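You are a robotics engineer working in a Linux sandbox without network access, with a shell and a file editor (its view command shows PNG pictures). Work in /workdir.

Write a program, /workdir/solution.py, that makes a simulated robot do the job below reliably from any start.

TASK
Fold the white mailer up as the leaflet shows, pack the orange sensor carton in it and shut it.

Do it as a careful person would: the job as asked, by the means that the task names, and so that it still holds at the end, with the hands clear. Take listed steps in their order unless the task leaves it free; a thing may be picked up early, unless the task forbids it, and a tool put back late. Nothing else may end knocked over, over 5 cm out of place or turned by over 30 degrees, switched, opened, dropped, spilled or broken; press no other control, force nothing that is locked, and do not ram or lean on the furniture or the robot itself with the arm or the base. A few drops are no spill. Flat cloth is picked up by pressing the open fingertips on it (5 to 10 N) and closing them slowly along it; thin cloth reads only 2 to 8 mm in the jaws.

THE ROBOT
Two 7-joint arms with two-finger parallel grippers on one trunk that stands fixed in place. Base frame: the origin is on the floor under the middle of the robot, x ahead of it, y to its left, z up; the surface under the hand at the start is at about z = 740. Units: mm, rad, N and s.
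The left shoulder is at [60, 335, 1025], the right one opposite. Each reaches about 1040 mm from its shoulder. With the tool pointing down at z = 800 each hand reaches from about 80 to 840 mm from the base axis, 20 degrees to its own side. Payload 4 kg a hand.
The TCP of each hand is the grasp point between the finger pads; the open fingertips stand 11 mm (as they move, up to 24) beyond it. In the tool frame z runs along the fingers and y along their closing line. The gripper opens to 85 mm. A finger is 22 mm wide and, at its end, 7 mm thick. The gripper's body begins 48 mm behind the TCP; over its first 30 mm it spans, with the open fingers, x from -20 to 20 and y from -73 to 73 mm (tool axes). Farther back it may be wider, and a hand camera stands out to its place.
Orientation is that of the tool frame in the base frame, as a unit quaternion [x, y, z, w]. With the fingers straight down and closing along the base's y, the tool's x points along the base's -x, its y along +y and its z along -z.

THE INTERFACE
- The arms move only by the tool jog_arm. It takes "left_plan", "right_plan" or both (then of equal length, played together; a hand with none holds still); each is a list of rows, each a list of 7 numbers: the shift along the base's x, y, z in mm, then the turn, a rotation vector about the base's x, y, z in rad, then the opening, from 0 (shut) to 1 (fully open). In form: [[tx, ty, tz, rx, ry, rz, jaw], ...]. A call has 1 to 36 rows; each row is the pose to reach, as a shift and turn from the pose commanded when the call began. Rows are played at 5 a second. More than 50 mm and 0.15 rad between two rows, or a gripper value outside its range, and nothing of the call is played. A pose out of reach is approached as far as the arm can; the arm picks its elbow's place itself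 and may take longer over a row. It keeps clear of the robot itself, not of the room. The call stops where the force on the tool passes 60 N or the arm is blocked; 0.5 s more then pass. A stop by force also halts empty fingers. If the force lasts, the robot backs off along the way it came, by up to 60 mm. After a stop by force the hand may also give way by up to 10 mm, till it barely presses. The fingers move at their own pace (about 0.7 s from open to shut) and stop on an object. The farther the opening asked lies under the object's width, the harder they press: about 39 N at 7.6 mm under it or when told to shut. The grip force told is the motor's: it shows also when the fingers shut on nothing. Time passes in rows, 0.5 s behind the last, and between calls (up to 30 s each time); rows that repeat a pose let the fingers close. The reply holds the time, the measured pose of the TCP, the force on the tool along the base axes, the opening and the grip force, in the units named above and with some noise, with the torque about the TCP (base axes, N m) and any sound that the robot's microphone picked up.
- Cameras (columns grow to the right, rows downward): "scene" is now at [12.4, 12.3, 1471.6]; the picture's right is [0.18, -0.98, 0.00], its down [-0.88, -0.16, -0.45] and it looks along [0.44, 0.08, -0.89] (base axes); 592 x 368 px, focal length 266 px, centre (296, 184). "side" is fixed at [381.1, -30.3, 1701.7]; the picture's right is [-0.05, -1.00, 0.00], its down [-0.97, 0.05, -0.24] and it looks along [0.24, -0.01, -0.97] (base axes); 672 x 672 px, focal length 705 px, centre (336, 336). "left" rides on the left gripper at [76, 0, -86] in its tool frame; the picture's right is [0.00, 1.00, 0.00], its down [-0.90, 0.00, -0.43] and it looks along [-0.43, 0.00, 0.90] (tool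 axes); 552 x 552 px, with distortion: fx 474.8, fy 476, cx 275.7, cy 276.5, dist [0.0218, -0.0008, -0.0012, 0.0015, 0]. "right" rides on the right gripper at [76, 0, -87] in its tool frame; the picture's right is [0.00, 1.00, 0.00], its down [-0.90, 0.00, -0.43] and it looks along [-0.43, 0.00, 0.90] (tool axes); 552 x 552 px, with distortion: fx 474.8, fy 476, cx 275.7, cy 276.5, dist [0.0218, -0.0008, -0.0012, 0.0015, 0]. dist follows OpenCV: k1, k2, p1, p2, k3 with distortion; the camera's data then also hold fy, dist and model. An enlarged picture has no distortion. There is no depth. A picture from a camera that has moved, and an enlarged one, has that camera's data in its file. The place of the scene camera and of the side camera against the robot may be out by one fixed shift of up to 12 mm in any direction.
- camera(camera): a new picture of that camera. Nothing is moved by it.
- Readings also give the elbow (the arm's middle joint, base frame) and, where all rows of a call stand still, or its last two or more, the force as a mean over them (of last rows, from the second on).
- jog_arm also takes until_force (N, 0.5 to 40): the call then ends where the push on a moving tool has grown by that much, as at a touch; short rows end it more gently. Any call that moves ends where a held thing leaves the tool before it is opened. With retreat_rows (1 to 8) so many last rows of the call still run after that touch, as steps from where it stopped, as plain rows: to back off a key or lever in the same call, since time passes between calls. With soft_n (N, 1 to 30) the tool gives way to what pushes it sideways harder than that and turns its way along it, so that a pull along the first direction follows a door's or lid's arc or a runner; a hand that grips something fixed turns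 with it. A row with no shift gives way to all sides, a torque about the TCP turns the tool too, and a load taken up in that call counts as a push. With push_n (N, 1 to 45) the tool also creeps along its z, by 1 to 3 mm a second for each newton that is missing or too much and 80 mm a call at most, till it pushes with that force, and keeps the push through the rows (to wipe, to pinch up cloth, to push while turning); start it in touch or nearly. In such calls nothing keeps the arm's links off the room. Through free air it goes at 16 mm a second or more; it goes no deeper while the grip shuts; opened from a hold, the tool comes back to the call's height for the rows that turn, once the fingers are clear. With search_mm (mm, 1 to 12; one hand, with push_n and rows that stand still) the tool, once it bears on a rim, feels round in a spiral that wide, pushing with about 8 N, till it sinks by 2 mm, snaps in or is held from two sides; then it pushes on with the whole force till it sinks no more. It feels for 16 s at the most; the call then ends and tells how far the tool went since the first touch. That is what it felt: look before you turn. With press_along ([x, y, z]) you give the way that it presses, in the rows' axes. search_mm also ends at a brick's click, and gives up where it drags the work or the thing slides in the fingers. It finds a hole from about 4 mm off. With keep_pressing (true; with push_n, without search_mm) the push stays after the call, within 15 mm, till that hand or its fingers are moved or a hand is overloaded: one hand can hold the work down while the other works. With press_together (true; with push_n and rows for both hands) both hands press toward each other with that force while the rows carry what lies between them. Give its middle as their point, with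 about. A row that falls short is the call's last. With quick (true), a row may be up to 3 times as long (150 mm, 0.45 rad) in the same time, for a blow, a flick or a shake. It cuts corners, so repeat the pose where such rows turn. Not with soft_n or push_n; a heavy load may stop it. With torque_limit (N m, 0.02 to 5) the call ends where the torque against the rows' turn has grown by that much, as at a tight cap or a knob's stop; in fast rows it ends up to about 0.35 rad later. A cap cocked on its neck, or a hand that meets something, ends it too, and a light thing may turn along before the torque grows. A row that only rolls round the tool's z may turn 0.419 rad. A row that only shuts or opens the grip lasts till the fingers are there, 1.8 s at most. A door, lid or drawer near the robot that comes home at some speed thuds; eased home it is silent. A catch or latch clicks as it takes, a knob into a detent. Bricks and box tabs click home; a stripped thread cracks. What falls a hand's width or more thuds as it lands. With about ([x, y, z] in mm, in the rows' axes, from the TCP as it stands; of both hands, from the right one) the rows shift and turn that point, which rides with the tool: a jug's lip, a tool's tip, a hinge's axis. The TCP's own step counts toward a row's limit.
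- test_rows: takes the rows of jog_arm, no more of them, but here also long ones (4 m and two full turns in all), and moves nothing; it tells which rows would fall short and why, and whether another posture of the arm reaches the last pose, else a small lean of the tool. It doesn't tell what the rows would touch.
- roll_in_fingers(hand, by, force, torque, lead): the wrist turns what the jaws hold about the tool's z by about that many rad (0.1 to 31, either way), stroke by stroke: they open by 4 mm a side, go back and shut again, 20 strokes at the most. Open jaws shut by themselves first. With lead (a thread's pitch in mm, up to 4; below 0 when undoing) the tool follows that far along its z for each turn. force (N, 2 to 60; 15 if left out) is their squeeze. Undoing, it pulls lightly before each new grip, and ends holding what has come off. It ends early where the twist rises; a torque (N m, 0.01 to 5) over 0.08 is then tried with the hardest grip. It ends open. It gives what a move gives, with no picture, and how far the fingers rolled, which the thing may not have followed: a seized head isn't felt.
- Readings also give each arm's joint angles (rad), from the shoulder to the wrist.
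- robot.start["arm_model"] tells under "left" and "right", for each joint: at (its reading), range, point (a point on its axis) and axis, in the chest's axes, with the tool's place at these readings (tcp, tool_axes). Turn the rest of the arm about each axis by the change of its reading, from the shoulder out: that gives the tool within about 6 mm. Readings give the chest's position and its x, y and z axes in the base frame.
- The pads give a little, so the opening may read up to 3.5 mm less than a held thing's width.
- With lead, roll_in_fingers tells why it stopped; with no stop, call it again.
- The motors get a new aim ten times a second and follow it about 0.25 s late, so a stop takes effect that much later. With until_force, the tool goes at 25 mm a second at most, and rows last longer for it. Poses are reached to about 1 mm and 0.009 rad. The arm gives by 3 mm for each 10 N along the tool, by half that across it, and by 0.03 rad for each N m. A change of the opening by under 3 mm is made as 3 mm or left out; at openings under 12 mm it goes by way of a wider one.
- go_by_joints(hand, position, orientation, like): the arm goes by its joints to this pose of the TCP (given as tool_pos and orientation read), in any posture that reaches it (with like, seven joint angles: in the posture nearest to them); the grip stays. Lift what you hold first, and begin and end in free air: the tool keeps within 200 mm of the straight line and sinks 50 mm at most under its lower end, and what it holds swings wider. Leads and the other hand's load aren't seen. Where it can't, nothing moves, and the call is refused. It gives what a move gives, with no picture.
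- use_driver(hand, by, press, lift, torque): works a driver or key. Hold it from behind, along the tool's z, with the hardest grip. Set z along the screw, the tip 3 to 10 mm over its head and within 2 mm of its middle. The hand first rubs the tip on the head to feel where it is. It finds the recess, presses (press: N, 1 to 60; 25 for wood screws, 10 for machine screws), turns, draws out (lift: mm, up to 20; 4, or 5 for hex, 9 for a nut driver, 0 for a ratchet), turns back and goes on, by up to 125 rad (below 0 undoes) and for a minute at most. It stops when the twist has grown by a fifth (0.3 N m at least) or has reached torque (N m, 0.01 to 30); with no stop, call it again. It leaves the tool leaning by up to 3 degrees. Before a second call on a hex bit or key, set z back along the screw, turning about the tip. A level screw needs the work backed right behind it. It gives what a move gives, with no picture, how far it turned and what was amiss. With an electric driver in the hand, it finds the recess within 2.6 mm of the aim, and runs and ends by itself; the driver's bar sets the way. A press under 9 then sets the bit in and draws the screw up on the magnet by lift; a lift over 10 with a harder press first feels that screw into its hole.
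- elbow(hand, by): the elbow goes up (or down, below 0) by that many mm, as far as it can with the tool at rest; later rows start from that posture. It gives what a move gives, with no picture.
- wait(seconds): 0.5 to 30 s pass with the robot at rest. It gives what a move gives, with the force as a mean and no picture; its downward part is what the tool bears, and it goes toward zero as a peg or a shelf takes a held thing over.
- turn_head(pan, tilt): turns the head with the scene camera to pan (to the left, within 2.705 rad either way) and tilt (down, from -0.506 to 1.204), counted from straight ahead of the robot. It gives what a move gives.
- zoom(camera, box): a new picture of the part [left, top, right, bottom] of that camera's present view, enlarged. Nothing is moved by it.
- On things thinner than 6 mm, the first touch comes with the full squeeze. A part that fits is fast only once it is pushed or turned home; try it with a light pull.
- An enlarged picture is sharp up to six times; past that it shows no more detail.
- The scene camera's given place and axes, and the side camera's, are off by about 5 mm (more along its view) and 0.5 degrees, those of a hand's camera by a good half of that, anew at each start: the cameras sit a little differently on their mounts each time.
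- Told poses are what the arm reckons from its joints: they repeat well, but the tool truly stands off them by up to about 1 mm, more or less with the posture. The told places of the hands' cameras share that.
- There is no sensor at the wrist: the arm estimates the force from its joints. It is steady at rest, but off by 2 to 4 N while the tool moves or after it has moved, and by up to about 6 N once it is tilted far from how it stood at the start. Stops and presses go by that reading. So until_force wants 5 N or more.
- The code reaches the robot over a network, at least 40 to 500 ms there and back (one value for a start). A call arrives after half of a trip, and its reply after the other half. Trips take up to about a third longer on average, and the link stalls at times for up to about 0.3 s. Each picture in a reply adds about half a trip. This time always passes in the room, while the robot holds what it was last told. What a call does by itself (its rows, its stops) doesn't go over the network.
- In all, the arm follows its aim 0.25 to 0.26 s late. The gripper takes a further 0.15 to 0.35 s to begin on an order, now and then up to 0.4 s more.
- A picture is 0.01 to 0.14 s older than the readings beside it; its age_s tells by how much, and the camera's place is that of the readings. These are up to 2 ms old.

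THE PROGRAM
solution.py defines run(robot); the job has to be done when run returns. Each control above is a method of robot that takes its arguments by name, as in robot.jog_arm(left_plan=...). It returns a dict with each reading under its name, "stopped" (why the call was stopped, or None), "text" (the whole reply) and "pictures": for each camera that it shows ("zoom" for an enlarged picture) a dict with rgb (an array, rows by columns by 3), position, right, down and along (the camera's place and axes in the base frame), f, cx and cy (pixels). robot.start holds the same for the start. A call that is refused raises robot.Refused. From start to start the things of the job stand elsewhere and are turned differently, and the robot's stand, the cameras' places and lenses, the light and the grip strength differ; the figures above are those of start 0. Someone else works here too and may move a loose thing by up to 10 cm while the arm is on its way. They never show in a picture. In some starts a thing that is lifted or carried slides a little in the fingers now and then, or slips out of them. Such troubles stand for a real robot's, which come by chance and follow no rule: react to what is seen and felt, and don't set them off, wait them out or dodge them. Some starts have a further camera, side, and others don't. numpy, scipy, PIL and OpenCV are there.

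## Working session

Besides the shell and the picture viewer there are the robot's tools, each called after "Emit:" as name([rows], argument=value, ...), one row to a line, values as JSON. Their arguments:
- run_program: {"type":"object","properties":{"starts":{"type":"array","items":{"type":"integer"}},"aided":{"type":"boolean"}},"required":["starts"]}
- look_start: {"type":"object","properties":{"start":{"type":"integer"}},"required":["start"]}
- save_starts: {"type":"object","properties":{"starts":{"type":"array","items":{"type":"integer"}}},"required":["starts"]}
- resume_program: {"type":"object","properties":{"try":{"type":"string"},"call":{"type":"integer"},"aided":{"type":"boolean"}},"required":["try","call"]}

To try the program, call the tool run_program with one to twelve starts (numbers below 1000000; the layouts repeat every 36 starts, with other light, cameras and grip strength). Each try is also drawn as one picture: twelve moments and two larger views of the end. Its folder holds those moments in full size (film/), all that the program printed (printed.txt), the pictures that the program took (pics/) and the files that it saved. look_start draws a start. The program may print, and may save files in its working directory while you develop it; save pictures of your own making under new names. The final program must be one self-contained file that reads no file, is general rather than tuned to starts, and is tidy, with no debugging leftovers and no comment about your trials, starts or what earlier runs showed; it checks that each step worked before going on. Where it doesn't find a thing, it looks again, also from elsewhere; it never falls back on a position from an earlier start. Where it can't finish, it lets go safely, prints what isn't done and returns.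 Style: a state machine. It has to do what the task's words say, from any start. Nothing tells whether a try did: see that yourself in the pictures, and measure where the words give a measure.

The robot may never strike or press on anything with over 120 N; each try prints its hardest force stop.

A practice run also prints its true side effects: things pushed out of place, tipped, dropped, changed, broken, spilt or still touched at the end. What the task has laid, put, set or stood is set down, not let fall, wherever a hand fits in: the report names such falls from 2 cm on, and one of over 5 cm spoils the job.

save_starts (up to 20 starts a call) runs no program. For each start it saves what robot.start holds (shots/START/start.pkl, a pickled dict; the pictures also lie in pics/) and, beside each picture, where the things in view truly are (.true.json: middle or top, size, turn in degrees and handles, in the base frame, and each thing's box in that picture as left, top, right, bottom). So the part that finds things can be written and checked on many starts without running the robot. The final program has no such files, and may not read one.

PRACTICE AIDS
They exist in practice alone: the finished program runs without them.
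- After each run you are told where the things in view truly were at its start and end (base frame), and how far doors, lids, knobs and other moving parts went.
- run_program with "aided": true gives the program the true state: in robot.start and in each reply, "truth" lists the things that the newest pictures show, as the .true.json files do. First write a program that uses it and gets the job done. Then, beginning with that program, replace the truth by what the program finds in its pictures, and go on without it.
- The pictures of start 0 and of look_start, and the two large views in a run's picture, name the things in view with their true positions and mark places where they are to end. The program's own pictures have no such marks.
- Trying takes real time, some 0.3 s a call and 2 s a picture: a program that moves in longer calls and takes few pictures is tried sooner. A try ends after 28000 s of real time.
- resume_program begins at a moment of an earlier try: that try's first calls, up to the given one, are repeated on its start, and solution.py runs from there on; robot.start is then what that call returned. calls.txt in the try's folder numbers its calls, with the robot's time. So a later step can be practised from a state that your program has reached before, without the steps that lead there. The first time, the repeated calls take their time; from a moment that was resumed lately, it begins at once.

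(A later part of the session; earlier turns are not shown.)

Emit:
resume_program(try="runs/028_start0", call=173, aided=true)

```text
start 0: the program ran to its end; ended at 383 s after 22 calls; force stops 0; side effects: mailer right side is still touched; mailer right inner is still touched; mailer front is still touched; picture: runs/034_start0/film.png
truly, at the start (base frame, mm): white mailer middle [540.0, -113.0, 741.0], turned -163.0 degrees; orange sensor carton middle [610.0, 83.0, 754.0], turned -105.0 degrees; white mailer inside top [541.0, -116.0, 743.0], turned -163.0 degrees; white mailer left front ear middle [621.0, -8.0, 741.0], turned to -0.0 degrees (shut 90.0, open 0.0); white mailer front wall middle [518.0, -37.0, 741.0], turned to 0.0 degrees (shut 90.0, open 0.0); white mailer right lid wing middle [492.0, -291.0, 741.0], turned to 0.0 degrees (shut 90.0, open 0.0); white mailer right back ear middle [460.0, -218.0, 741.0], turned to 0.0 degrees (shut 90.0, open 0.0); white mailer lid middle [585.0, -263.0, 741.0], turned to -0.0 degrees (shut 90.0, open 0.0); white mailer back wall middle [563.0, -188.0, 741.0], turned to -0.0 degrees (shut 90.0, open 0.0); white mailer right outer wall middle [429.0, -146.0, 741.0], turned to -0.0 degrees (shut 90.0, open 0.0); white mailer right front ear middle [415.0, -69.0, 741.0], turned to -0.0 degrees (shut 90.0, open 0.0); white mailer right wall top middle [399.0, -155.0, 741.0], turned to -0.0 degrees (shut 90.0, open 0.0); white mailer tuck flap middle [606.0, -333.0, 741.0], turned to -0.0 degrees (shut 90.0, open 0.0); white mailer right inner wall middle [371.0, -163.0, 741.0], turned to -0.0 degrees (shut 90.0, open 0.0); white mailer left outer wall middle [651.0, -79.0, 741.0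], turned to -0.0 degrees (shut 90.0, open 0.0); white mailer left wall top middle [681.0, -71.0, 741.0], turned to -0.0 degrees (shut 90.0, open 0.0)
truly, at the end (base frame, mm): white mailer middle [425.0, -118.0, 802.0], turned -85.0 degrees; orange sensor carton middle [720.0, 170.0, 754.0], turned -90.0 degrees; white mailer inside top [430.0, -117.0, 802.0], turned -85.0 degrees; white mailer right front ear middle [412.0, -193.0, 861.0], turned to 89.2 degrees (shut 90.0, open 0.0); white mailer right inner wall middle [444.0, -180.0, 851.0], turned to 110.3 degrees (shut 90.0, open 0.0); white mailer right outer wall middle [443.0, -197.0, 847.0], turned to 89.0 degrees (shut 90.0, open 0.0); white mailer right wall top middle [454.0, -188.0, 874.0], turned to 46.4 degrees (shut 90.0, open 0.0); white mailer lid middle [523.0, -93.0, 872.0], turned to 6.6 degrees (shut 90.0, open 0.0); white mailer front wall middle [383.0, -111.0, 848.0], turned to 80.0 degrees (shut 90.0, open 0.0); white mailer back wall middle [487.0, -112.0, 806.0], turned to 80.0 degrees (shut 90.0, open 0.0); white mailer tuck flap middle [556.0, -76.0, 935.0], turned to -4.6 degrees (shut 90.0, open 0.0); white mailer left front ear middle [398.0, -28.0, 822.0], turned to 89.5 degrees (shut 90.0, open 0.0); white mailer right lid wing middle [531.0, -187.0, 894.0], turned to 0.0 degrees (shut 90.0, open 0.0); white mailer left lid wing middle [515.0, 1.0, 850.0], turned to 0.0 degrees (shut 90.0, open 0.0); white mailer left back ear middle [461.0, -28.0, 797.0], turned to 89.7 degrees (shut 90.0, open 0.0); white mailer left outer wall middle [416.0, -5.0, 777.0], turned to 1.0 degrees (shut 90.0, open 0.0)
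truly, parts that move: white mailer left front ear turns from 90 (shut) to 0 (open) degrees: -0 at the start, -0 to 89.7 on the way, 89.5 at the end; white mailer front wall turns from 90 (shut) to 0 (open) degrees: 0 at the start, 0 to 80.4 on the way, 80 at the end; white mailer right lid wing turns from 90 (shut) to 0 (open) degrees: 0 at the start, 0 to 0 on the way, 0 at the end; white mailer right back ear turns from 90 (shut) to 0 (open) degrees: 0 at the start, 0 to 0 on the way, 0 at the end; white mailer lid turns from 90 (shut) to 0 (open) degrees: -0 at the start, -0 to 8.3 on the way, 6.6 at the end; white mailer back wall turns from 90 (shut) to 0 (open) degrees: -0 at the start, -0 to 80.4 on the way, 80 at the end; white mailer right outer wall turns from 90 (shut) to 0 (open) degrees: -0 at the start, -0 to 90.5 on the way, 89 at the end; white mailer right front ear turns from 90 (shut) to 0 (open) degrees: -0 at the start, -0 to 90 on the way, 89.2 at the end
354 L [-1.8  5.1 27.6] 0.0 R [-1.8  3.6  1.3] 17.7 bw=80 fw=80 lid=8 riw=122 row=90 rwt=49 @[443.0, -105.0, 741.0] -92.0 t0
356 (array([ 0.2, -0.1, -1.2]), array([ 0.4, -0.4,  0.2])) [-0.026, 0.873, -0.908, 2.477, 2.002, 1.009, 0.602] L [-1.9  4.8 27.2] 0.0 R [0.4 2.3 2.5] 17.1 bw=80 fw=80 lid=8 riw=122 row=90 rwt=52 @[443.0, -105.0, 741.0] -92.0 t0
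  (left the tool) 2 3
360 5.2 L [-0.3  3.8  2.8] 0.0 R [-1.4 -2.3 -0.3] 9.9 bw=80 fw=80 lid=8 riw=120 row=90 rwt=58 @[443.0, -105.0, 741.0] -92.0 t0
368 L [0.4 1.3 2.1] 0.0 R [-0.7 -0.7 -0.5] 9.3 bw=80 fw=80 lid=6 riw=119 row=90 rwt=60 tf=-5 @[443.0, -104.0, 742.0] -92.0 t0
370 68 [ 0.6 -0.4  0.5] L [0.7 3.4 2.3] 0.0 R [-0.6 -0.7 -0.5] 9.3 bw=80 fw=80 lid=6 riw=119 row=90 rwt=60 tf=-5 @[443.0, -104.0, 742.0] -92.0 t0
370 65 [ 0.3 -0.6  0.2] L [1.2 2.  2.4] 0.0 R [-0.6 -0.7 -0.2] 9.3 bw=80 fw=80 lid=6 riw=119 row=90 rwt=60 tf=-5 @[443.0, -104.0, 742.0] -92.0 t0
372 62 [ 0.6 -0.7  1.4] L [1.9 2.6 3.9] 0.0 R [-0.5 -0.7 -0.5] 9.3 bw=80 fw=80 lid=6 riw=119 row=90 rwt=60 tf=-5 @[443.0, -104.0, 742.0] -92.0 t0
372 59 [ 0.4 -1.1  3.8] L [1.6 2.3 6.5] 0.0 R [-0.6 -0.6 -0.6] 9.3 bw=80 fw=80 lid=6 riw=119 row=90 rwt=60 tf=-5 @[443.0, -104.0, 742.0] -92.0 t0
373 56 [ 0.4 -1.2  6.1] L [1.8 2.5 9.4] 0.0 R [-0.6 -0.6 -0.6] 9.3 bw=80 fw=80 lid=5 riw=119 row=90 rwt=60 tf=-5 @[443.0, -104.0, 741.0] -92.0 t0
374 53 [ 0.5 -1.9  8.3] L [ 0.   2.9 12.2] 0.0 R [-0.5 -0.6 -0.5] 9.3 bw=80 fw=80 lid=5 riw=119 row=90 rwt=60 tf=-5 @[443.0, -104.0, 741.0] -92.0 t0
375 50 [ 0.7 -2.6 10.3] L [-0.4  3.2 15.8] 0.0 R [-0.4 -0.7 -0.6] 9.3 bw=80 fw=80 lid=5 riw=119 row=90 rwt=60 tf=-5 @[443.0, -104.0, 741.0] -92.0 t0
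376 47 [ 0.9 -3.7 12.8] L [-0.2  1.  18.5] 0.0 R [-0.2 -0.9 -0.5] 9.3 bw=80 fw=80 lid=5 riw=119 row=90 rwt=60 tf=-5 @[443.0, -104.0, 741.0] -92.0 t0
377 44 [ 0.9 -4.  15.8] L [-1.2  2.7 22.5] 0.0 R [ 0.  -1.2 -0.6] 9.3 bw=80 fw=80 lid=5 riw=119 row=90 rwt=61 tf=-5 @[443.0, -104.0, 742.0] -92.0 t0
379 L [0.2 1.2 1.6] 0.0 R [-1.6  0.   0.4] 9.3 bw=80 fw=80 lid=6 riw=119 row=90 rwt=61 tf=-5 @[443.0, -104.0, 742.0] -92.0 t0
381 L [0.1 1.2 1.6] 0.0 R [-1.4  0.7  0.7] 25.2 bw=80 fw=80 lid=6 riw=111 row=89 rwt=49 tf=-5 @[442.0, -111.0, 741.0] -91.0 t0
383 L [0.3 1.2 0.9] 0.0 R [-0.6 -0.2 -1. ] 25.2 bw=80 fw=80 lid=7 riw=110 row=89 rwt=46 tf=-5 @[425.0, -118.0, 802.0] -85.0 t26
```

```bash
cd /workdir; ls; ls dev; cat dev/lib.py; cat dev/mk.sh
```

```text
__pycache__
dev
geo.py
lay.py
mont.py
pics
rect.py
runs
shots
solution.py
start0
summ.py
t1.py
t2.py
t3.py
t4.py
e1.py
e2.py
e3.py
e4.py
e5.py
kin.py
lib.py
mk.sh
ops.py
import numpy as np, cv2, re
from scipy.spatial.transform import Rotation as Rot
from numpy import radians as rad, degrees as deg
A=lambda *a: np.array(a,float)
def unit(v): v=np.asarray(v,float); return v/np.linalg.norm(v)
def rv(v): return Rot.from_rotvec(v).as_matrix()
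def Rz(a): return rv([0,0,a])
def logR(R): return Rot.from_matrix(R).as_rotvec()
def tip_len(w): return 11+np.sqrt(57.5**2-(37-(85.3-w)/2)**2)-44
def frame(z,x):
    z=unit(z); x=np.asarray(x,float); x=unit(x-z*(x@z)); return np.stack([x,np.cross(z,x),z],1)
class Bot:
    def __init__(s,robot):
        s.r=robot; s.last=robot.start; s.cmd={}; s.jaw={}; s.T={}; s.cams={}
        for h in('left','right'):
            s.cmd[h]=s.meas(h); s.jaw[h]=min(1,s.last[h+'_gripper_width']/85.3)
        s.take(robot.start)
    def take(s,r):
        if 'left_tool_pos' in r: s.last=r
        s.cams.update({c:k for c,k in r.get('pictures',{}).items() if c in('scene','side')})
        t=r.get('truth')
        if t:
            if isinstance(t,dict): t=t.get('things',[])
            s.fresh=[x['name'].replace('white mailer ','') for x in t]
            for x in t: s.T[x['name'].replace('white mailer ','')]=x
        return r
    def meas(s,h): return np.array(s.last[h+'_tool_pos'],float),Rot.from_quat(s.last[h+'_orientation']).as_matrix()
    def force(s,h): return np.array(s.last[h+'_ft_force'])
    def path(s,h,way,step,turn):
        p,R=s.cmd[h]; j=s.jaw[h]; segs=[]
        for w in way:
            if w is None: w=(p,R,j)
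            q,Q,k=w; k=j if k is None else k
            n=max(1,int(np.ceil(max(np.linalg.norm(q-p)/step,np.linalg.norm(logR(Q@R.T))/turn)-1e-6)))
            segs.append((p,R,j,q,Q,k,n)); p,R,j=q,Q,k
        return segs
    def go(s,left=None,right=None,step=30,turn=0.12,**kw):
        W={h:w for h,w in(('left',left),('right',right)) if w}
        m=max(len(w) for w in W.values())
        S={h:s.path(h,list(w)+[None]*(m-len(w)),step,turn) for h,w in W.items()}
        rows={h:[] for h in W}
        for i in range(m):
            n=max(S[h][i][6] for h in W)
            for h in W:
                p,R,j,q,Q,k,_=S[h][i]; d=logR(Q@R.T)
                for t in np.arange(1,n+1)/n: rows[h].append((p+(q-p)*t,rv(d*t)@R,k))
        N=len(next(iter(rows.values()))); i=0
        while i<N:
            e=min(N,i+36)
            for h in W:
                for k in range(i,e):
                    if np.linalg.norm(logR(rows[h][k][1]@s.cmd[h][1].T))>2.9: e=k; break
            plan={h+'_plan':[[*map(float,p-s.cmd[h][0]),*map(float,logR(R@s.cmd[h][1].T)),float(k)] for p,R,k in rows[h][i:e]] for h in W}
            r=s.take(s.r.jog_arm(**plan,**kw))
            if r['stopped']:
                m=re.search(r'row (\d+)',r['stopped']); k=min(e-1,i+int(m.group(1))-1) if m else e-1
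                for h in W:
                    a,Ra=s.cmd[h] if k==i else rows[h][k-1][:2]; c,Rc=rows[h][k][:2]; p,R=s.meas(h)
                    t=np.clip((p-a)@(c-a)/max((c-a)@(c-a),1e-6),-3,1)
                    s.cmd[h]=(a+(c-a)*t,rv(logR(Rc@Ra.T)*max(t,0))@Ra); s.jaw[h]=rows[h][k][2]
                if 'held thing left' in r['stopped']: print('  (left the tool)',k,N); i=k; continue
                print('  STOP',r['stopped'][:90]); return r
            for h in W: s.cmd[h]=rows[h][e-1][:2]; s.jaw[h]=rows[h][e-1][2]
            if 'push_n' in kw or 'soft_n' in kw:
                for h in W: s.cmd[h]=s.meas(h)
            extra=[l for l in r['text'].split('\n') if not l.startswith(('clock','left_','right_','chest','head','left joints','right joints'))]
            if extra: print('  NOTE',extra)
            if any('out of reach' in l or 'short by' in l for l in extra): raise RuntimeError('short')
            i=e
        return r
    def err(s,h):
        p,R=s.meas(h); return np.round(p-s.cmd[h][0],1),np.round(deg(logR(R@s.cmd[h][1].T)),1)
    def pic(s,c): return s.take(s.r.camera(camera=c))['pictures'][c]
    def look(s,c,P,half):
        """zoom on the point P"""
        k=s.cams.get(c)
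        if k is None: k=s.pic(c)
        u,v=proj(k,np.asarray(P,float)); d=(P-k['position'])@np.array(k['along']); r=half*k['f']/d
        H,W=k['rgb'].shape[:2]; ry=r*H/W
        return s.take(s.r.zoom(camera=c,box=[int(max(0,u-r)),int(max(0,v-ry)),int(min(W,u+r)),int(min(H,v+ry))]))['pictures']['zoom']
    def angles(s):
        sh=lambda n:''.join(w[0] for w in n.split()) if n!='lid' else 'lid'
        return ' '.join(f"{sh(n)}={s.T[n]['now']:.0f}" for n in sorted(s.fresh) if 'now' in s.T[n] and abs(s.T[n]['now'])>1.5 and not('ear' in n and abs(s.T[n]['now']-90)<1.5))+f" @{s.T['white mailer']['centre']} {s.T['white mailer']['yaw']} t{s.T['white mailer']['tilt']}"
def proj(c,P):
    d=P-np.array(c['position']); z=d@np.array(c['along'])
    x=d@np.array(c['right'])/z; y=d@np.array(c['down'])/z
    if 'dist' in c:
        k1,k2,p1,p2,k3=c['dist']; r2=x*x+y*y; f=1+k1*r2+k2*r2*r2+k3*r2**3
        x,y=x*f+2*p1*x*y+p2*(r2+2*x*x), y*f+p1*(r2+2*y*y)+2*p2*x*y
    return x*c['f']+c['cx'], y*c.get('fy',c['f'])+c['cy']
class Frame:
    def __init__(s,x,y,yaw,z=740.): s.o=A(x,y,z); s.yaw=yaw; s.R=Rz(yaw)
    def p(s,*a): return s.o+s.R@np.array(a if len(a)>1 else a[0],float)
    def inv(s,P): return s.R.T@(np.asarray(P)-s.o)
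    def tool(s,tip,z,x,w=0,off=(0,0)):
        """pose with the finger-end point (off: tool x,y) at tip"""
        R=s.R@frame(z,x); return s.p(tip)-R@A(off[0],off[1],tip_len(w)),R,w/85.3
np.set_printoptions(precision=1,suppress=True,linewidth=150)
#!/bin/bash
cd /workdir/dev; cat lib.py kin.py "$@" > ../solution.py; python3 -m py_compile ../solution.py
```

```bash
cd /workdir; cat dev/ops.py; cat dev/e4.py
```

```text
DOWN=A(0,0,-1); EX,EY,EZ=np.eye(3)
def box(b):
    b.take(b.r.wait(seconds=0.5)); m=b.T['white mailer']; return Frame(m['centre'][0],m['centre'][1],rad(m['yaw']))
def lean(s,beta): return A(-s*np.cos(rad(beta)),0,-np.sin(rad(beta)))
HAND={-1:'left',1:'right'}
both=lambda f:{HAND[s]:f(s) for s in(-1,1)}
def pad(F,p,z,cam,w,toward=None,jaw=None):
    """pose with the tip edge of the pad that lies `toward` (None: the middle) at p"""
    R=frame(z,cam); off=0 if toward is None else np.sign(R[:,1]@toward)*w/2
    P,R,j=F.tool(p,z,cam,w,(0,off)); return P,R,(j if jaw is None else jaw)
def say(b,*a): print(f"{b.last['clock']:.0f}",*a,'L',b.force('left'),f"{b.last['left_gripper_width']:.1f}",'R',b.force('right'),f"{b.last['right_gripper_width']:.1f}",b.angles())
def snap(b,M,half=230): b.look('scene',M.p(0,30,40),half)
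def carton(b):
    c=b.T['orange sensor carton']; return Frame(c['centre'][0],c['centre'][1],rad(c['yaw']))
def move_carton(b,h,C,D,x=(1,0,0),z1=0,high=120):
    P=lambda F,z,w:(F.p(0,0,27+z),F.R@frame(DOWN,x),w/85.3)
    travel(b,**{h:P(C,high,75)})
    b.go(**{h:[P(C,20,75),P(C,0,75),P(C,0,37),P(C,0,37)]},step=20); print('grip',b.last[h+'_gripper_width'],b.last[h+'_grip_force'])
    b.go(**{h:[P(C,high,37),P(D,high,37),P(D,z1+10,37)]})
    b.go(**{h:[P(D,z1,37),P(D,z1,55),P(D,z1,55)]},step=4)
    b.go(**{h:[P(D,high,55)]})
W0=Frame(0,0,rad(-90))
def home_pose(s): return W0.tool((s*280+60,400,240),DOWN,(0,-1,0),30)
def home(b): travel(b,**both(home_pose))
def hold_pose(M,s,x,y,z,beta=50):
    """shut fingers leaning to the hand's own side"""
    return W0.tool(W0.inv(M.p(x,y,z+7*np.cos(rad(beta)))),lean(s,beta),(0,-1,0))

def press(b,h,pose,n):
    """sink from just above the card till the hand presses with about n newtons"""
    b.go(**{h:[pose(6)]},step=25); f0=b.force(h)[2]; z=3-n*0.35
    for _ in range(3):
        b.go(**{h:[pose(z)]},step=6); f=b.force(h)[2]-f0
        if f>0.85*n: break
        z-=min(8,(n-f)*0.55)
    say(b,'press',round(z,1))
def raise_panel(b,h,M,edge,out,R,cam,w=0,n=16,top=90):
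    H=edge-out*R
    P=lambda r,a,dz=0:pad(M,H+out*(r*np.cos(rad(a))+11)+EZ*(r*np.sin(rad(a))+dz),DOWN,cam,w)
    b.go(**{h:[P(R+5,0,8)]}); b.go(**{h:[P(R+4,0,-.5)]},step=5); f0=b.force(h); d=7.
    for _ in range(3):
        b.go(**{h:[P(R-d,0,-.5)]},step=5); f=(b.force(h)-f0)@M.R@out; say(b,'push',d,round(f,1))
        if f>0.88*n: break
        d+=min(6,(n-f)*0.6)
    arc=[P(R-d*np.interp(a,(30,60,90),(1,.5,.35)),a,-.5) for a in np.arange(5,top+1,5)]
    b.go(**{h:arc[:7]},step=6); say(b,'arc'); b.go(**{h:arc[7:]},step=6); say(b,'arc')
    b.go(**{h:[P(R+15,top)]},step=8); say(b,'off')
def over(M,edge,out,cam,w=0,z=120): return pad(M,edge+out*16+EZ*z,DOWN,cam,w)
def front_wall(b,M,s):
    h,g=HAND[s],HAND[-s]; x=28; edge=A(x,-106.7,0); cam=-EY
    hold=lambda z:hold_pose(M,-s,x,24,z)
    travel(b,**{h:over(M,edge,-EY,cam),g:hold(120)}); press(b,g,hold,32)
    raise_panel(b,h,M,edge,-EY,55.2,cam)
    S=lambda y,z:pad(M,A(x,y-11,z),DOWN,cam,0)
    T=lambda a,r=44:S(-51.5-r*np.cos(rad(a))-1.5*np.sin(rad(a)),1.5+r*np.sin(rad(a))-1.5*np.cos(rad(a)))
    b.go(**{h:[S(-105,70),S(-105,28)]}); b.go(**{h:[S(-75,36)]+[T(a) for a in(90,105,120,130,137)]},step=8); say(b,137)
    for a in(141,145): b.go(**{h:[T(a)]}); say(b,a)
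    b.take(b.r.wait(seconds=9)); say(b,'held')
    b.go(**{h:[T(a) for a in(130,115,100,85)]+[S(-75,44),S(-75,120)]},step=12); say(b,'free')
    b.go(**{g:[hold(10),hold(120)]})
def steer(b,h,M,N,cam):
    Q=lambda F,w=3,jaw=0,z=30:pad(F,A(-28*cam[0],-53,z),DOWN,cam,w,None,jaw)
    travel(b,**{h:Q(M,50,None,120)}); b.go(**{h:[Q(M,50,None,38),Q(M,20,None,33),Q(M),Q(M)]},step=15); say(b,'pinch')
    Fs=[Frame(*(M.o+(N.o-M.o)*t)[:2],M.yaw+(N.yaw-M.yaw)*t) for t in np.arange(1,13)/12]
    b.go(**{h:[Q(F) for F in Fs]},step=15,turn=0.08); say(b,'moved')
    b.go(**{h:[Q(N,40,None,36)]*3+[Q(N,40,None,120)]}); say(b,'free')
def flap_hold(M,s,x=170,y=0,w=80,beta=60):
    """open fingers on the flat side flap"""
    return lambda z:M.tool((s*x,y,z+7*np.cos(rad(beta))),lean(s,beta),(0,0,1),w)
def tuck_up(b,M,s):
    h,g=HAND[s],HAND[-s]; edge=A(0,255,0)
    hold=lambda z:hold_pose(M,-s,0,140,z)
    travel(b,**{h:over(M,edge,EY,-EY),g:hold(120)}); press(b,g,hold,32)
    raise_panel(b,h,M,edge,EY,48.9,-EY)
    b.go(**{h:[over(M,edge,EY,-EY)],g:[hold(10),hold(120)]}); say(b,'free')
def back_wall(b,M,s):
    h,g=HAND[s],HAND[-s]; x=0; cam=A(s,0,0)
    def Q(a,r,w=3,jaw=0,d=18,dy=0):
        lam=rad(np.clip(a-100,0,20)); u=A(0,-np.sin(lam),np.cos(lam))
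        return pad(M,A(x,51.5+r*np.cos(rad(a))+dy,1.5+r*np.sin(rad(a)))+d*u,-u,cam,w,None,jaw)
    hold=flap_hold(M,-s)
    travel(b,**{h:Q(0,154.6,70,None,100,18),g:hold(100)}); press(b,g,hold,30)
    b.go(**{h:[Q(0,154.6,70,None,40,18),Q(0,154.6,70,None,18,18),Q(0,154.6,20,None,18,-8),Q(0,154.6,10,None,18,-2),Q(0,154.6),Q(0,154.6)]},step=10); say(b,'pinch')
    for A_ in((0,5,10),(15,20,25),(30,40,50),(60,70,80),(90,100),(110,120),(130,),(140,),(145,),(150,),(155,)):
        b.go(**{h:[Q(a,154.6+np.interp(a,(30,60),(2,1))) for a in A_]},step=12); say(b,A_[-1])
    snap(b,M)
    b.take(b.r.wait(seconds=9)); say(b,'held')
    b.go(**{h:[Q(a,155) for a in(140,125,110,95,85)]}); say(b,85)
    b.go(**{h:[Q(85,155,50,None)]*3+[Q(85,155,50,None,70)]}); say(b,'free')
    b.go(**{g:[hold(10),hold(120)]})
def ear(b,M,s,w,beta=19,gap=44,z=25):
    """w: -1 front, +1 back"""
    h=HAND[s]; t=lean(s,beta)
    F=lambda x,y,o=gap,jaw=None,dz=0:pad(M,A(s*x,w*y,z+dz),t,EZ,o,-w*EY,jaw)
    travel(b,**{h:F(175,76,dz=30)})
    b.go(**{h:[F(150,76),F(114,76)]},step=20)
    for p in((114,50),(110,36),(100,29),(85,26),(70,28),(58,36)):
        b.go(**{h:[F(*p)]},step=8); say(b,p)
    b.go(**{h:[F(56,44,22),F(56,51,4),F(56,51,4)]},step=6); say(b,'pinch')
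    b.go(**{h:[F(56,34,gap),F(56,34,gap),F(70,28),F(90,26),F(150,26)]},step=10); say(b,'out')
def ears(b,M,s):
    g=HAND[-s]; hold=flap_hold(M,-s)
    travel(b,**{g:hold(100)}); press(b,g,hold,25)
    ear(b,M,s,-1); ear(b,M,s,1)
    b.go(**{g:[hold(10),hold(120)],HAND[s]:[(b.cmd[HAND[s]][0]+A(0,-s*30,120),b.cmd[HAND[s]][1],None)]})
def base_hold(M,s,x=35,y=-6,beta=60):
    return lambda z:M.tool((s*x,y,z+11*np.cos(rad(beta))),lean(s,beta),(0,0,-1))
def side_lift(b,M,s):
    h,g=HAND[s],HAND[-s]; out=s*EX; edge=A(s*203.8,-3,0); hold=base_hold(M,-s)
    travel(b,**{h:over(M,edge,out,out,32),g:hold(120)}); press(b,g,hold,28)
    raise_panel(b,h,M,edge,out,57,out,32,n=12)
    b.go(**{h:[over(M,edge,out,out,32)]}); say(b,'free')
def side_raise(b,M,s):
    h=HAND[s]; y=-15
    Q=lambda a,w=3,jaw=0,d=20,dx=0,r=59:pad(M,A(s*(88.3+r*np.cos(rad(a))+dx),y,1.5+r*np.sin(rad(a))+d),DOWN,-EY,w,None,jaw)
    travel(b,**{h:Q(0,66,None,110,22)})
    b.go(**{h:[Q(0,66,None,45,22),Q(0,66,None,20,22),Q(0,24,None,20,-7),Q(0,10,None,20,-2),Q(0),Q(0)]},step=10); say(b,'pinch')
    for A_ in((10,20),(30,40,50),(60,70,80),(90,)):
        b.go(**{h:[Q(a,r=60) for a in A_]},step=8); say(b,A_[-1])
    b.take(b.r.wait(seconds=3))
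    b.go(**{h:[Q(70),Q(50)]+[Q(50,44,None,20,8)]*3+[Q(50,44,None,75,8)]}); say(b,'free')
def side_roll(b,M,s):
    h,g=HAND[s],HAND[-s]; y=-24; w=38
    B=lambda x,z,o=w:pad(M,A(s*x,y,z),lean(s,30),-EY,o,-EZ)
    travel(b,**{h:B(215,85)}); b.go(**{h:[B(195,55)]})
    for p in((150,57),(115,60),(98,58),(91,48),(90.5,35),(90.5,27),(90.5,22),(90.5,17)):
        b.go(**{h:[B(*p)]},step=8); say(b,p,b.err(h)[0])
    G=lambda x,z,y=8:M.tool((s*(x-9.5),y,z-5.5),lean(-s,60),(0,0,-1))
    b.go(**{g:[base_hold(M,-s)(10),G(10,70,0),G(48,64)]}); say(b)
    for p in((52,48),(57,38),(66,28),(74,24),(80,23),(83,23),(86,23)):
        b.go(**{g:[G(*p)]},step=8); say(b,p,b.err(g)[0])
    snap(b,M,150)
    for z in(14,11,8,5,2,-1,-4):
        b.go(**{h:[B(90.5,z)]},step=8); say(b,z,b.err(h)[0])
    b.go(**{g:[G(60,25),G(20,70,0),base_hold(M,-s)(130)]}); say(b)
    b.go(**{h:[B(92,30),B(130,50),B(160,120)]}); say(b,'free')
def side(b,M,s):
    side_lift(b,M,s); side_raise(b,M,s); side_roll(b,M,s)
def run(robot):
    b=Bot(robot); b.take(b.r.wait(seconds=.5)); M=Frame(443,-105,rad(-92)); h,g='right','left'; s=1
    def F(z,j,lam=28,y=-15):
        u=A(0,-np.sin(rad(lam)),np.cos(rad(lam)))
        return pad(M,A(s*85,y,z),-u,-EY,10,None,j/85.3)
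    b.go(**{h:[F(24,16,0,-12)]*2}); say(b)
    b.go(**{h:[F(20,16)]},turn=.08); say(b,b.err(h),b.last['right_joint angles'])
    b.go(**{h:[F(20,8)]*3}); say(b,b.last['right_grip_force'])
    p,R=b.cmd[g]; b.go(left=[(p+A(0,20,150),R,0)])
    G=lambda z,x=86:M.tool((s*x,12,z),lean(-s,50),-EY)
    travel(b,left=G(140,0)); b.go(left=[G(80)]); say(b)
    for z in(68,65,62,59,56,53,50,47,44):
        b.go(left=[G(z)],step=8); say(b,z,b.err(g)[0])
    snap(b,M,150)
    b.go(left=[G(80),G(140,0)]); say(b)
    b.go(**{h:[F(20,25)]*3}); say(b)
    b.go(**{h:[F(110,25,20)]}); say(b)
```

```bash
cd /workdir; cat dev/kin.py; sed -n '/def side_roll/,/def side(/p' runs/028_start0/solution.py; cat runs/028_start0/printed.txt | tail -30; ls runs/034_start0/pics runs/034_start0/film
```

```text
def skew(a): return np.array([[0,-a[2],a[1]],[a[2],0,-a[0]],[-a[1],a[0],0]])
class Chain:
    def __init__(s,m,chest=(0,0,1024.9)):
        s.q0=np.array(m['at']); s.lim=np.array(m['range']); s.pt=np.array(m['point'])+chest
        s.ax=np.array([unit(a) for a in m['axis']]); s.tcp=np.array(m['tcp'])+chest
        u,_,v=np.linalg.svd(np.array(m['tool_axes']).T); s.R0=u@v
        s.K=[skew(a) for a in s.ax]; s.K2=[k@k for k in s.K]
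    def fk(s,q):
        R=np.eye(3); t=np.zeros(3); P=np.empty((7,3)); X=np.empty((7,3)); d=q-s.q0
        for i in range(7):
            P[i]=R@s.pt[i]+t; X[i]=R@s.ax[i]
            R=R@(np.eye(3)+np.sin(d[i])*s.K[i]+(1-np.cos(d[i]))*s.K2[i]); t=P[i]-R@s.pt[i]
        return R@s.tcp+t,R@s.R0,P,X
    def ik(s,p,R,q,n=60,pull=0.1):
        q=np.array(q,float); mid=s.lim.mean(1); half=(s.lim[:,1]-s.lim[:,0])/2
        for i in range(n):
            a,B,P,X=s.fk(q); e=np.r_[(p-a)/300,cv2.Rodrigues(R@B.T)[0].ravel()]
            if np.abs(e).max()<1e-3 and (i>8 or not pull): break
            J=np.r_[np.cross(X,a-P).T/300,X.T]; Ji=J.T@np.linalg.inv(J@J.T+1e-3*np.eye(6))
            g=-((q-mid)/half)**7*pull
            dq=Ji@e+(np.eye(7)-Ji@J)@g; dq*=min(1,0.4/np.abs(dq).max())
            q=np.clip(q+dq,s.lim[:,0],s.lim[:,1])
        return q,np.abs(e).max()<5e-3
    def margin(s,q): return np.minimum(q-s.lim[:,0],s.lim[:,1]-q)
def solve(C,p,R,q):
    """posture near q's elbow, with the wrist roll in range"""
    best=None
    for j7 in(q[6],0,-1.8,1.8):
        g=np.array(q,float); g[6]=j7; s,ok=C.ik(p,R,g,n=80)
        if ok:
            c=np.abs(s-q)[:6].sum()*0.3-min(C.margin(s).min(),0.4)*5
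            if best is None or c<best[0]: best=(c,s)
    return None if best is None else best[1]
def route(b,h,w,n=8):
    C=b.C[h]; q=np.array(b.last[h+'_joint angles']); s=solve(C,w[0],w[1],q)
    if s is None: raise RuntimeError(f'no ik {h} {w[0]}')
    p=b.cmd[h][0]
    return [(p+(w[0]-p)*t,C.fk(q+(s-q)*t)[1],w[2]) for t in np.arange(1,n)/n]+[w]
def travel(b,**W):
    if not hasattr(b,'C'): b.C={h:Chain(b.r.start['arm_model'][h]) for h in('left','right')}
    return b.go(**{h:route(b,h,w) for h,w in W.items()},step=45,turn=0.145)
def side_roll(b,M,s):
    h=HAND[s]; y=-12
    F=lambda x,z,o=44,jaw=None:pad(M,A(s*x,y,z),DOWN,-EY,o,-s*EX,jaw)
    b.go(**{h:[F(185,125),F(185,75)]})
    for p in((150,78),(125,88),(100,92),(85,93),(70,88),(58,78),(51,66),(49,52),(49,40),(49,28)):
        b.go(**{h:[F(*p)]},step=8); say(b,p)
    snap(b,M,150)
    for p in((61,26,30),(71,24,20),(77,22,14),(80,22,10,0)):
        r=b.go(**{h:[F(*p),F(*p)]},step=8); say(b,p)
    b.go(**{h:[F(70,22,30)]*3+[F(70,110,30)]}); say(b,'free')
def side(b,M,s):
294 press -12.8 L [-4.7  9.1 29.7] 0.0 R [-0.3 -0.9  1.1] 33.1 bw=79 fw=79 lbe=90 lfe=90 lid=8 rbe=90 rfe=90 @[441.0, -103.0, 741.0] -91.0 t0
299 push 7.0 11.3 L [-4.4  9.1 29.9] 0.0 R [  0.1 -12.    2.1] 31.6 bw=79 fw=79 lbe=90 lfe=90 lid=8 rfe=90 @[442.0, -103.0, 741.0] -91.0 t0
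301 arc L [-4.2  8.9 29.2] 0.0 R [ -2.  -13.8   4.7] 31.6 bw=79 fw=79 lbe=90 lfe=90 lid=8 rbe=90 rfe=90 riw=18 rwt=13 @[442.0, -103.0, 741.0] -91.0 t0
304 arc L [-4.1  8.8 29.4] 0.0 R [-0.9 -3.5  4.4] 31.3 bw=79 fw=79 lbe=90 lfe=90 lid=8 rbe=90 rfe=90 riw=88 rwt=7 @[442.0, -103.0, 741.0] -91.0 t0
305 off L [-4.2  8.7 29.2] 0.0 R [ 0.1  1.3 -0.1] 31.3 bw=79 fw=79 lbe=90 lfe=90 lid=8 rbe=90 rfe=90 riw=42 @[442.0, -103.0, 741.0] -91.0 t0
306 free L [-3.9  8.8 29.9] 0.0 R [-1.3  0.2  0.2] 31.3 bw=79 fw=79 lbe=90 lfe=90 lid=8 rbe=90 rfe=90 riw=42 @[442.0, -103.0, 741.0] -91.0 t0
320 pinch L [-3.3  7.7 29.1] 0.0 R [ 0.2 -4.8  1.1] 2.9 bw=79 fw=79 lbe=90 lfe=90 lid=8 rbe=90 rfe=90 riw=79 row=3 rwt=9 @[442.0, -103.0, 741.0] -92.0 t0
322 20 L [-3.3  7.6 28.8] 0.0 R [-1.  -3.4 -1.3] 2.9 bw=79 fw=79 lbe=90 lfe=90 lid=8 rbe=90 rfe=90 riw=61 row=22 rwt=7 @[442.0, -103.0, 741.0] -92.0 t0
323 50 L [-3.2  7.2 28.8] 0.0 R [ 0.7 -0.6 -4.1] 3.2 bw=79 fw=79 lbe=90 lfe=90 lid=8 rbe=90 rfe=90 riw=36 row=53 rwt=2 @[442.0, -103.0, 741.0] -92.0 t0
325 80 L [-3.4  7.2 29.2] 0.0 R [ 1.5 -1.9 -7.6] 3.2 bw=79 fw=79 lbe=90 lfe=90 low=1 lid=8 rbe=90 rfe=90 riw=12 row=80 rwt=-2 @[442.0, -104.0, 742.0] -92.0 t1
326 90 L [-3.4  7.4 29.5] 0.0 R [ 0.8 -3.8 -5.9] 3.2 bw=79 fw=79 lbe=90 lfe=90 low=1 lid=8 rbe=90 rfe=90 riw=2 row=90 rwt=-2 @[442.0, -104.0, 742.0] -92.0 t0
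332 free L [-2.8  6.6 28.3] 0.0 R [0.  0.3 0.9] 44.1 bw=79 fw=79 lbe=90 lfe=90 low=1 lid=8 rfe=90 riw=28 row=48 rwt=1 @[442.0, -104.0, 741.0] -92.0 t0
336 (150, 78) L [-2.7  6.4 28.1] 0.0 R [-0.5 -1.7  1.2] 44.1 bw=79 fw=79 lbe=90 lfe=90 low=1 lid=8 rfe=90 riw=28 row=52 rwt=2 @[442.0, -104.0, 741.0] -92.0 t0
337 (125, 88) L [-2.6  6.2 28.3] 0.0 R [-1.8 -1.4  0.7] 44.1 bw=79 fw=79 lbe=90 lfe=90 low=1 lid=8 rbe=90 rfe=90 riw=30 row=65 rwt=2 @[442.0, -104.0, 741.0] -92.0 t0
338 (100, 92) L [-2.6  6.1 28.2] 0.0 R [-0.4 -2.   0. ] 44.1 bw=79 fw=79 lbe=90 lfe=90 low=1 lid=8 rbe=90 rfe=90 riw=35 row=77 rwt=3 @[442.0, -104.0, 741.0] -92.0 t0
339 (85, 93) L [-2.5  5.9 27.9] 0.0 R [-0.6 -1.7  0. ] 44.1 bw=79 fw=79 lbe=90 lfe=90 low=1 lid=8 rbe=90 rfe=90 riw=36 row=84 rwt=3 @[443.0, -104.0, 741.0] -92.0 t0
340 (70, 88) L [-2.5  6.1 27.9] 0.0 R [-0.6 -2.1  1. ] 44.1 bw=79 fw=79 lbe=90 lfe=90 low=1 lid=8 rbe=90 rfe=90 riw=42 row=90 rwt=4 @[443.0, -104.0, 741.0] -92.0 t0
342 (58, 78) L [-2.3  5.9 28.2] 0.0 R [-0.7 -2.3  3.1] 44.1 bw=79 fw=79 lbe=90 lfe=90 low=1 lid=8 rbe=90 rfe=90 riw=60 row=90 rwt=9 @[443.0, -104.0, 741.0] -92.0 t0
343 (51, 66) L [-2.3  5.7 27.7] 0.0 R [ 1.  -1.4  2.5] 44.1 bw=79 fw=79 lbe=90 lfe=90 low=1 lid=8 rbe=93 rfe=93 riw=75 row=91 rwt=12 @[443.0, -104.0, 741.0] -92.0 t0
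344 (49, 52) L [-2.3  5.7 28.1] 0.0 R [ 0.  -0.7  3.1] 44.1 bw=79 fw=79 lbe=90 lfe=90 low=1 lid=8 rbe=93 rfe=93 riw=94 row=91 rwt=12 @[443.0, -104.0, 741.0] -92.0 t0
345 (49, 40) L [-2.3  5.7 27.9] 0.0 R [ 0.7 -0.1  5.3] 44.1 bw=79 fw=79 lbe=90 lfe=90 low=1 lid=8 rbe=92 rfe=92 riw=110 row=91 rwt=11 @[443.0, -104.0, 741.0] -92.0 t0
346 (49, 28) L [-2.3  5.7 27.8] 0.0 R [0.8 0.6 3.6] 44.1 bw=79 fw=79 lbe=90 lfe=90 low=1 lid=8 rbe=90 rfe=90 riw=121 row=90 rwt=11 @[443.0, -104.0, 741.0] -92.0 t0
348 (61, 26, 30) L [-2.2  5.5 27.9] 0.0 R [-0.1  2.7  0.6] 30.7 bw=79 fw=79 lbe=90 lfe=90 low=1 lid=8 rbe=90 rfe=90 riw=134 row=90 rwt=9 @[443.0, -104.0, 741.0] -92.0 t0
349 (71, 24, 20) L [-2.   5.3 27.9] 0.0 R [-0.2  4.5  3.3] 22.9 bw=80 fw=79 lbe=90 lfe=90 low=1 lid=8 rbe=90 rfe=90 riw=129 row=90 rwt=26 @[443.0, -104.0, 741.0] -92.0 t0
351 (77, 22, 14) L [-2.   5.2 27.8] 0.0 R [-1.3  3.5  4.3] 16.5 bw=80 fw=80 lbe=90 lfe=90 low=1 lid=8 rbe=90 rfe=90 riw=125 row=90 rwt=41 @[443.0, -104.0, 741.0] -92.0 t0
353 (80, 22, 10, 0) L [-2.   5.3 27.8] 0.0 R [ 0.1 -0.7  2.6] 9.3 bw=80 fw=80 lbe=90 lfe=90 low=1 lid=8 rbe=90 rfe=90 riw=123 row=90 rwt=57 @[443.0, -105.0, 741.0] -92.0 t0
355 free L [-1.8  5.2 27.3] 0.0 R [-0.5 -0.4 -0.8] 29.9 bw=80 fw=80 lbe=90 lfe=90 low=1 lid=8 rbe=87 rfe=87 riw=73 row=52 rwt=26 @[443.0, -105.0, 741.0] -92.0 t0
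367 L [ 0.9  1.  -0.7] 29.9 R [-0.2 -0.2 -0.1] 29.9 lfe=90 lid=8 rbe=87 rfe=87 riw=73 row=52 rwt=26 tf=-4 @[442.0, -104.0, 741.0] -92.0 t0
runs/034_start0/film:
00_349s.png
01_349s.png
02_368s.png
03_368s.png
04_368s.png
05_368s.png
06_377s.png
07_377s.png
08_377s.png
09_377s.png
10_383s.png
11_383s.png

runs/034_start0/pics:
235_scene.json
235_scene.png
236_zoom.json
236_zoom.png
```

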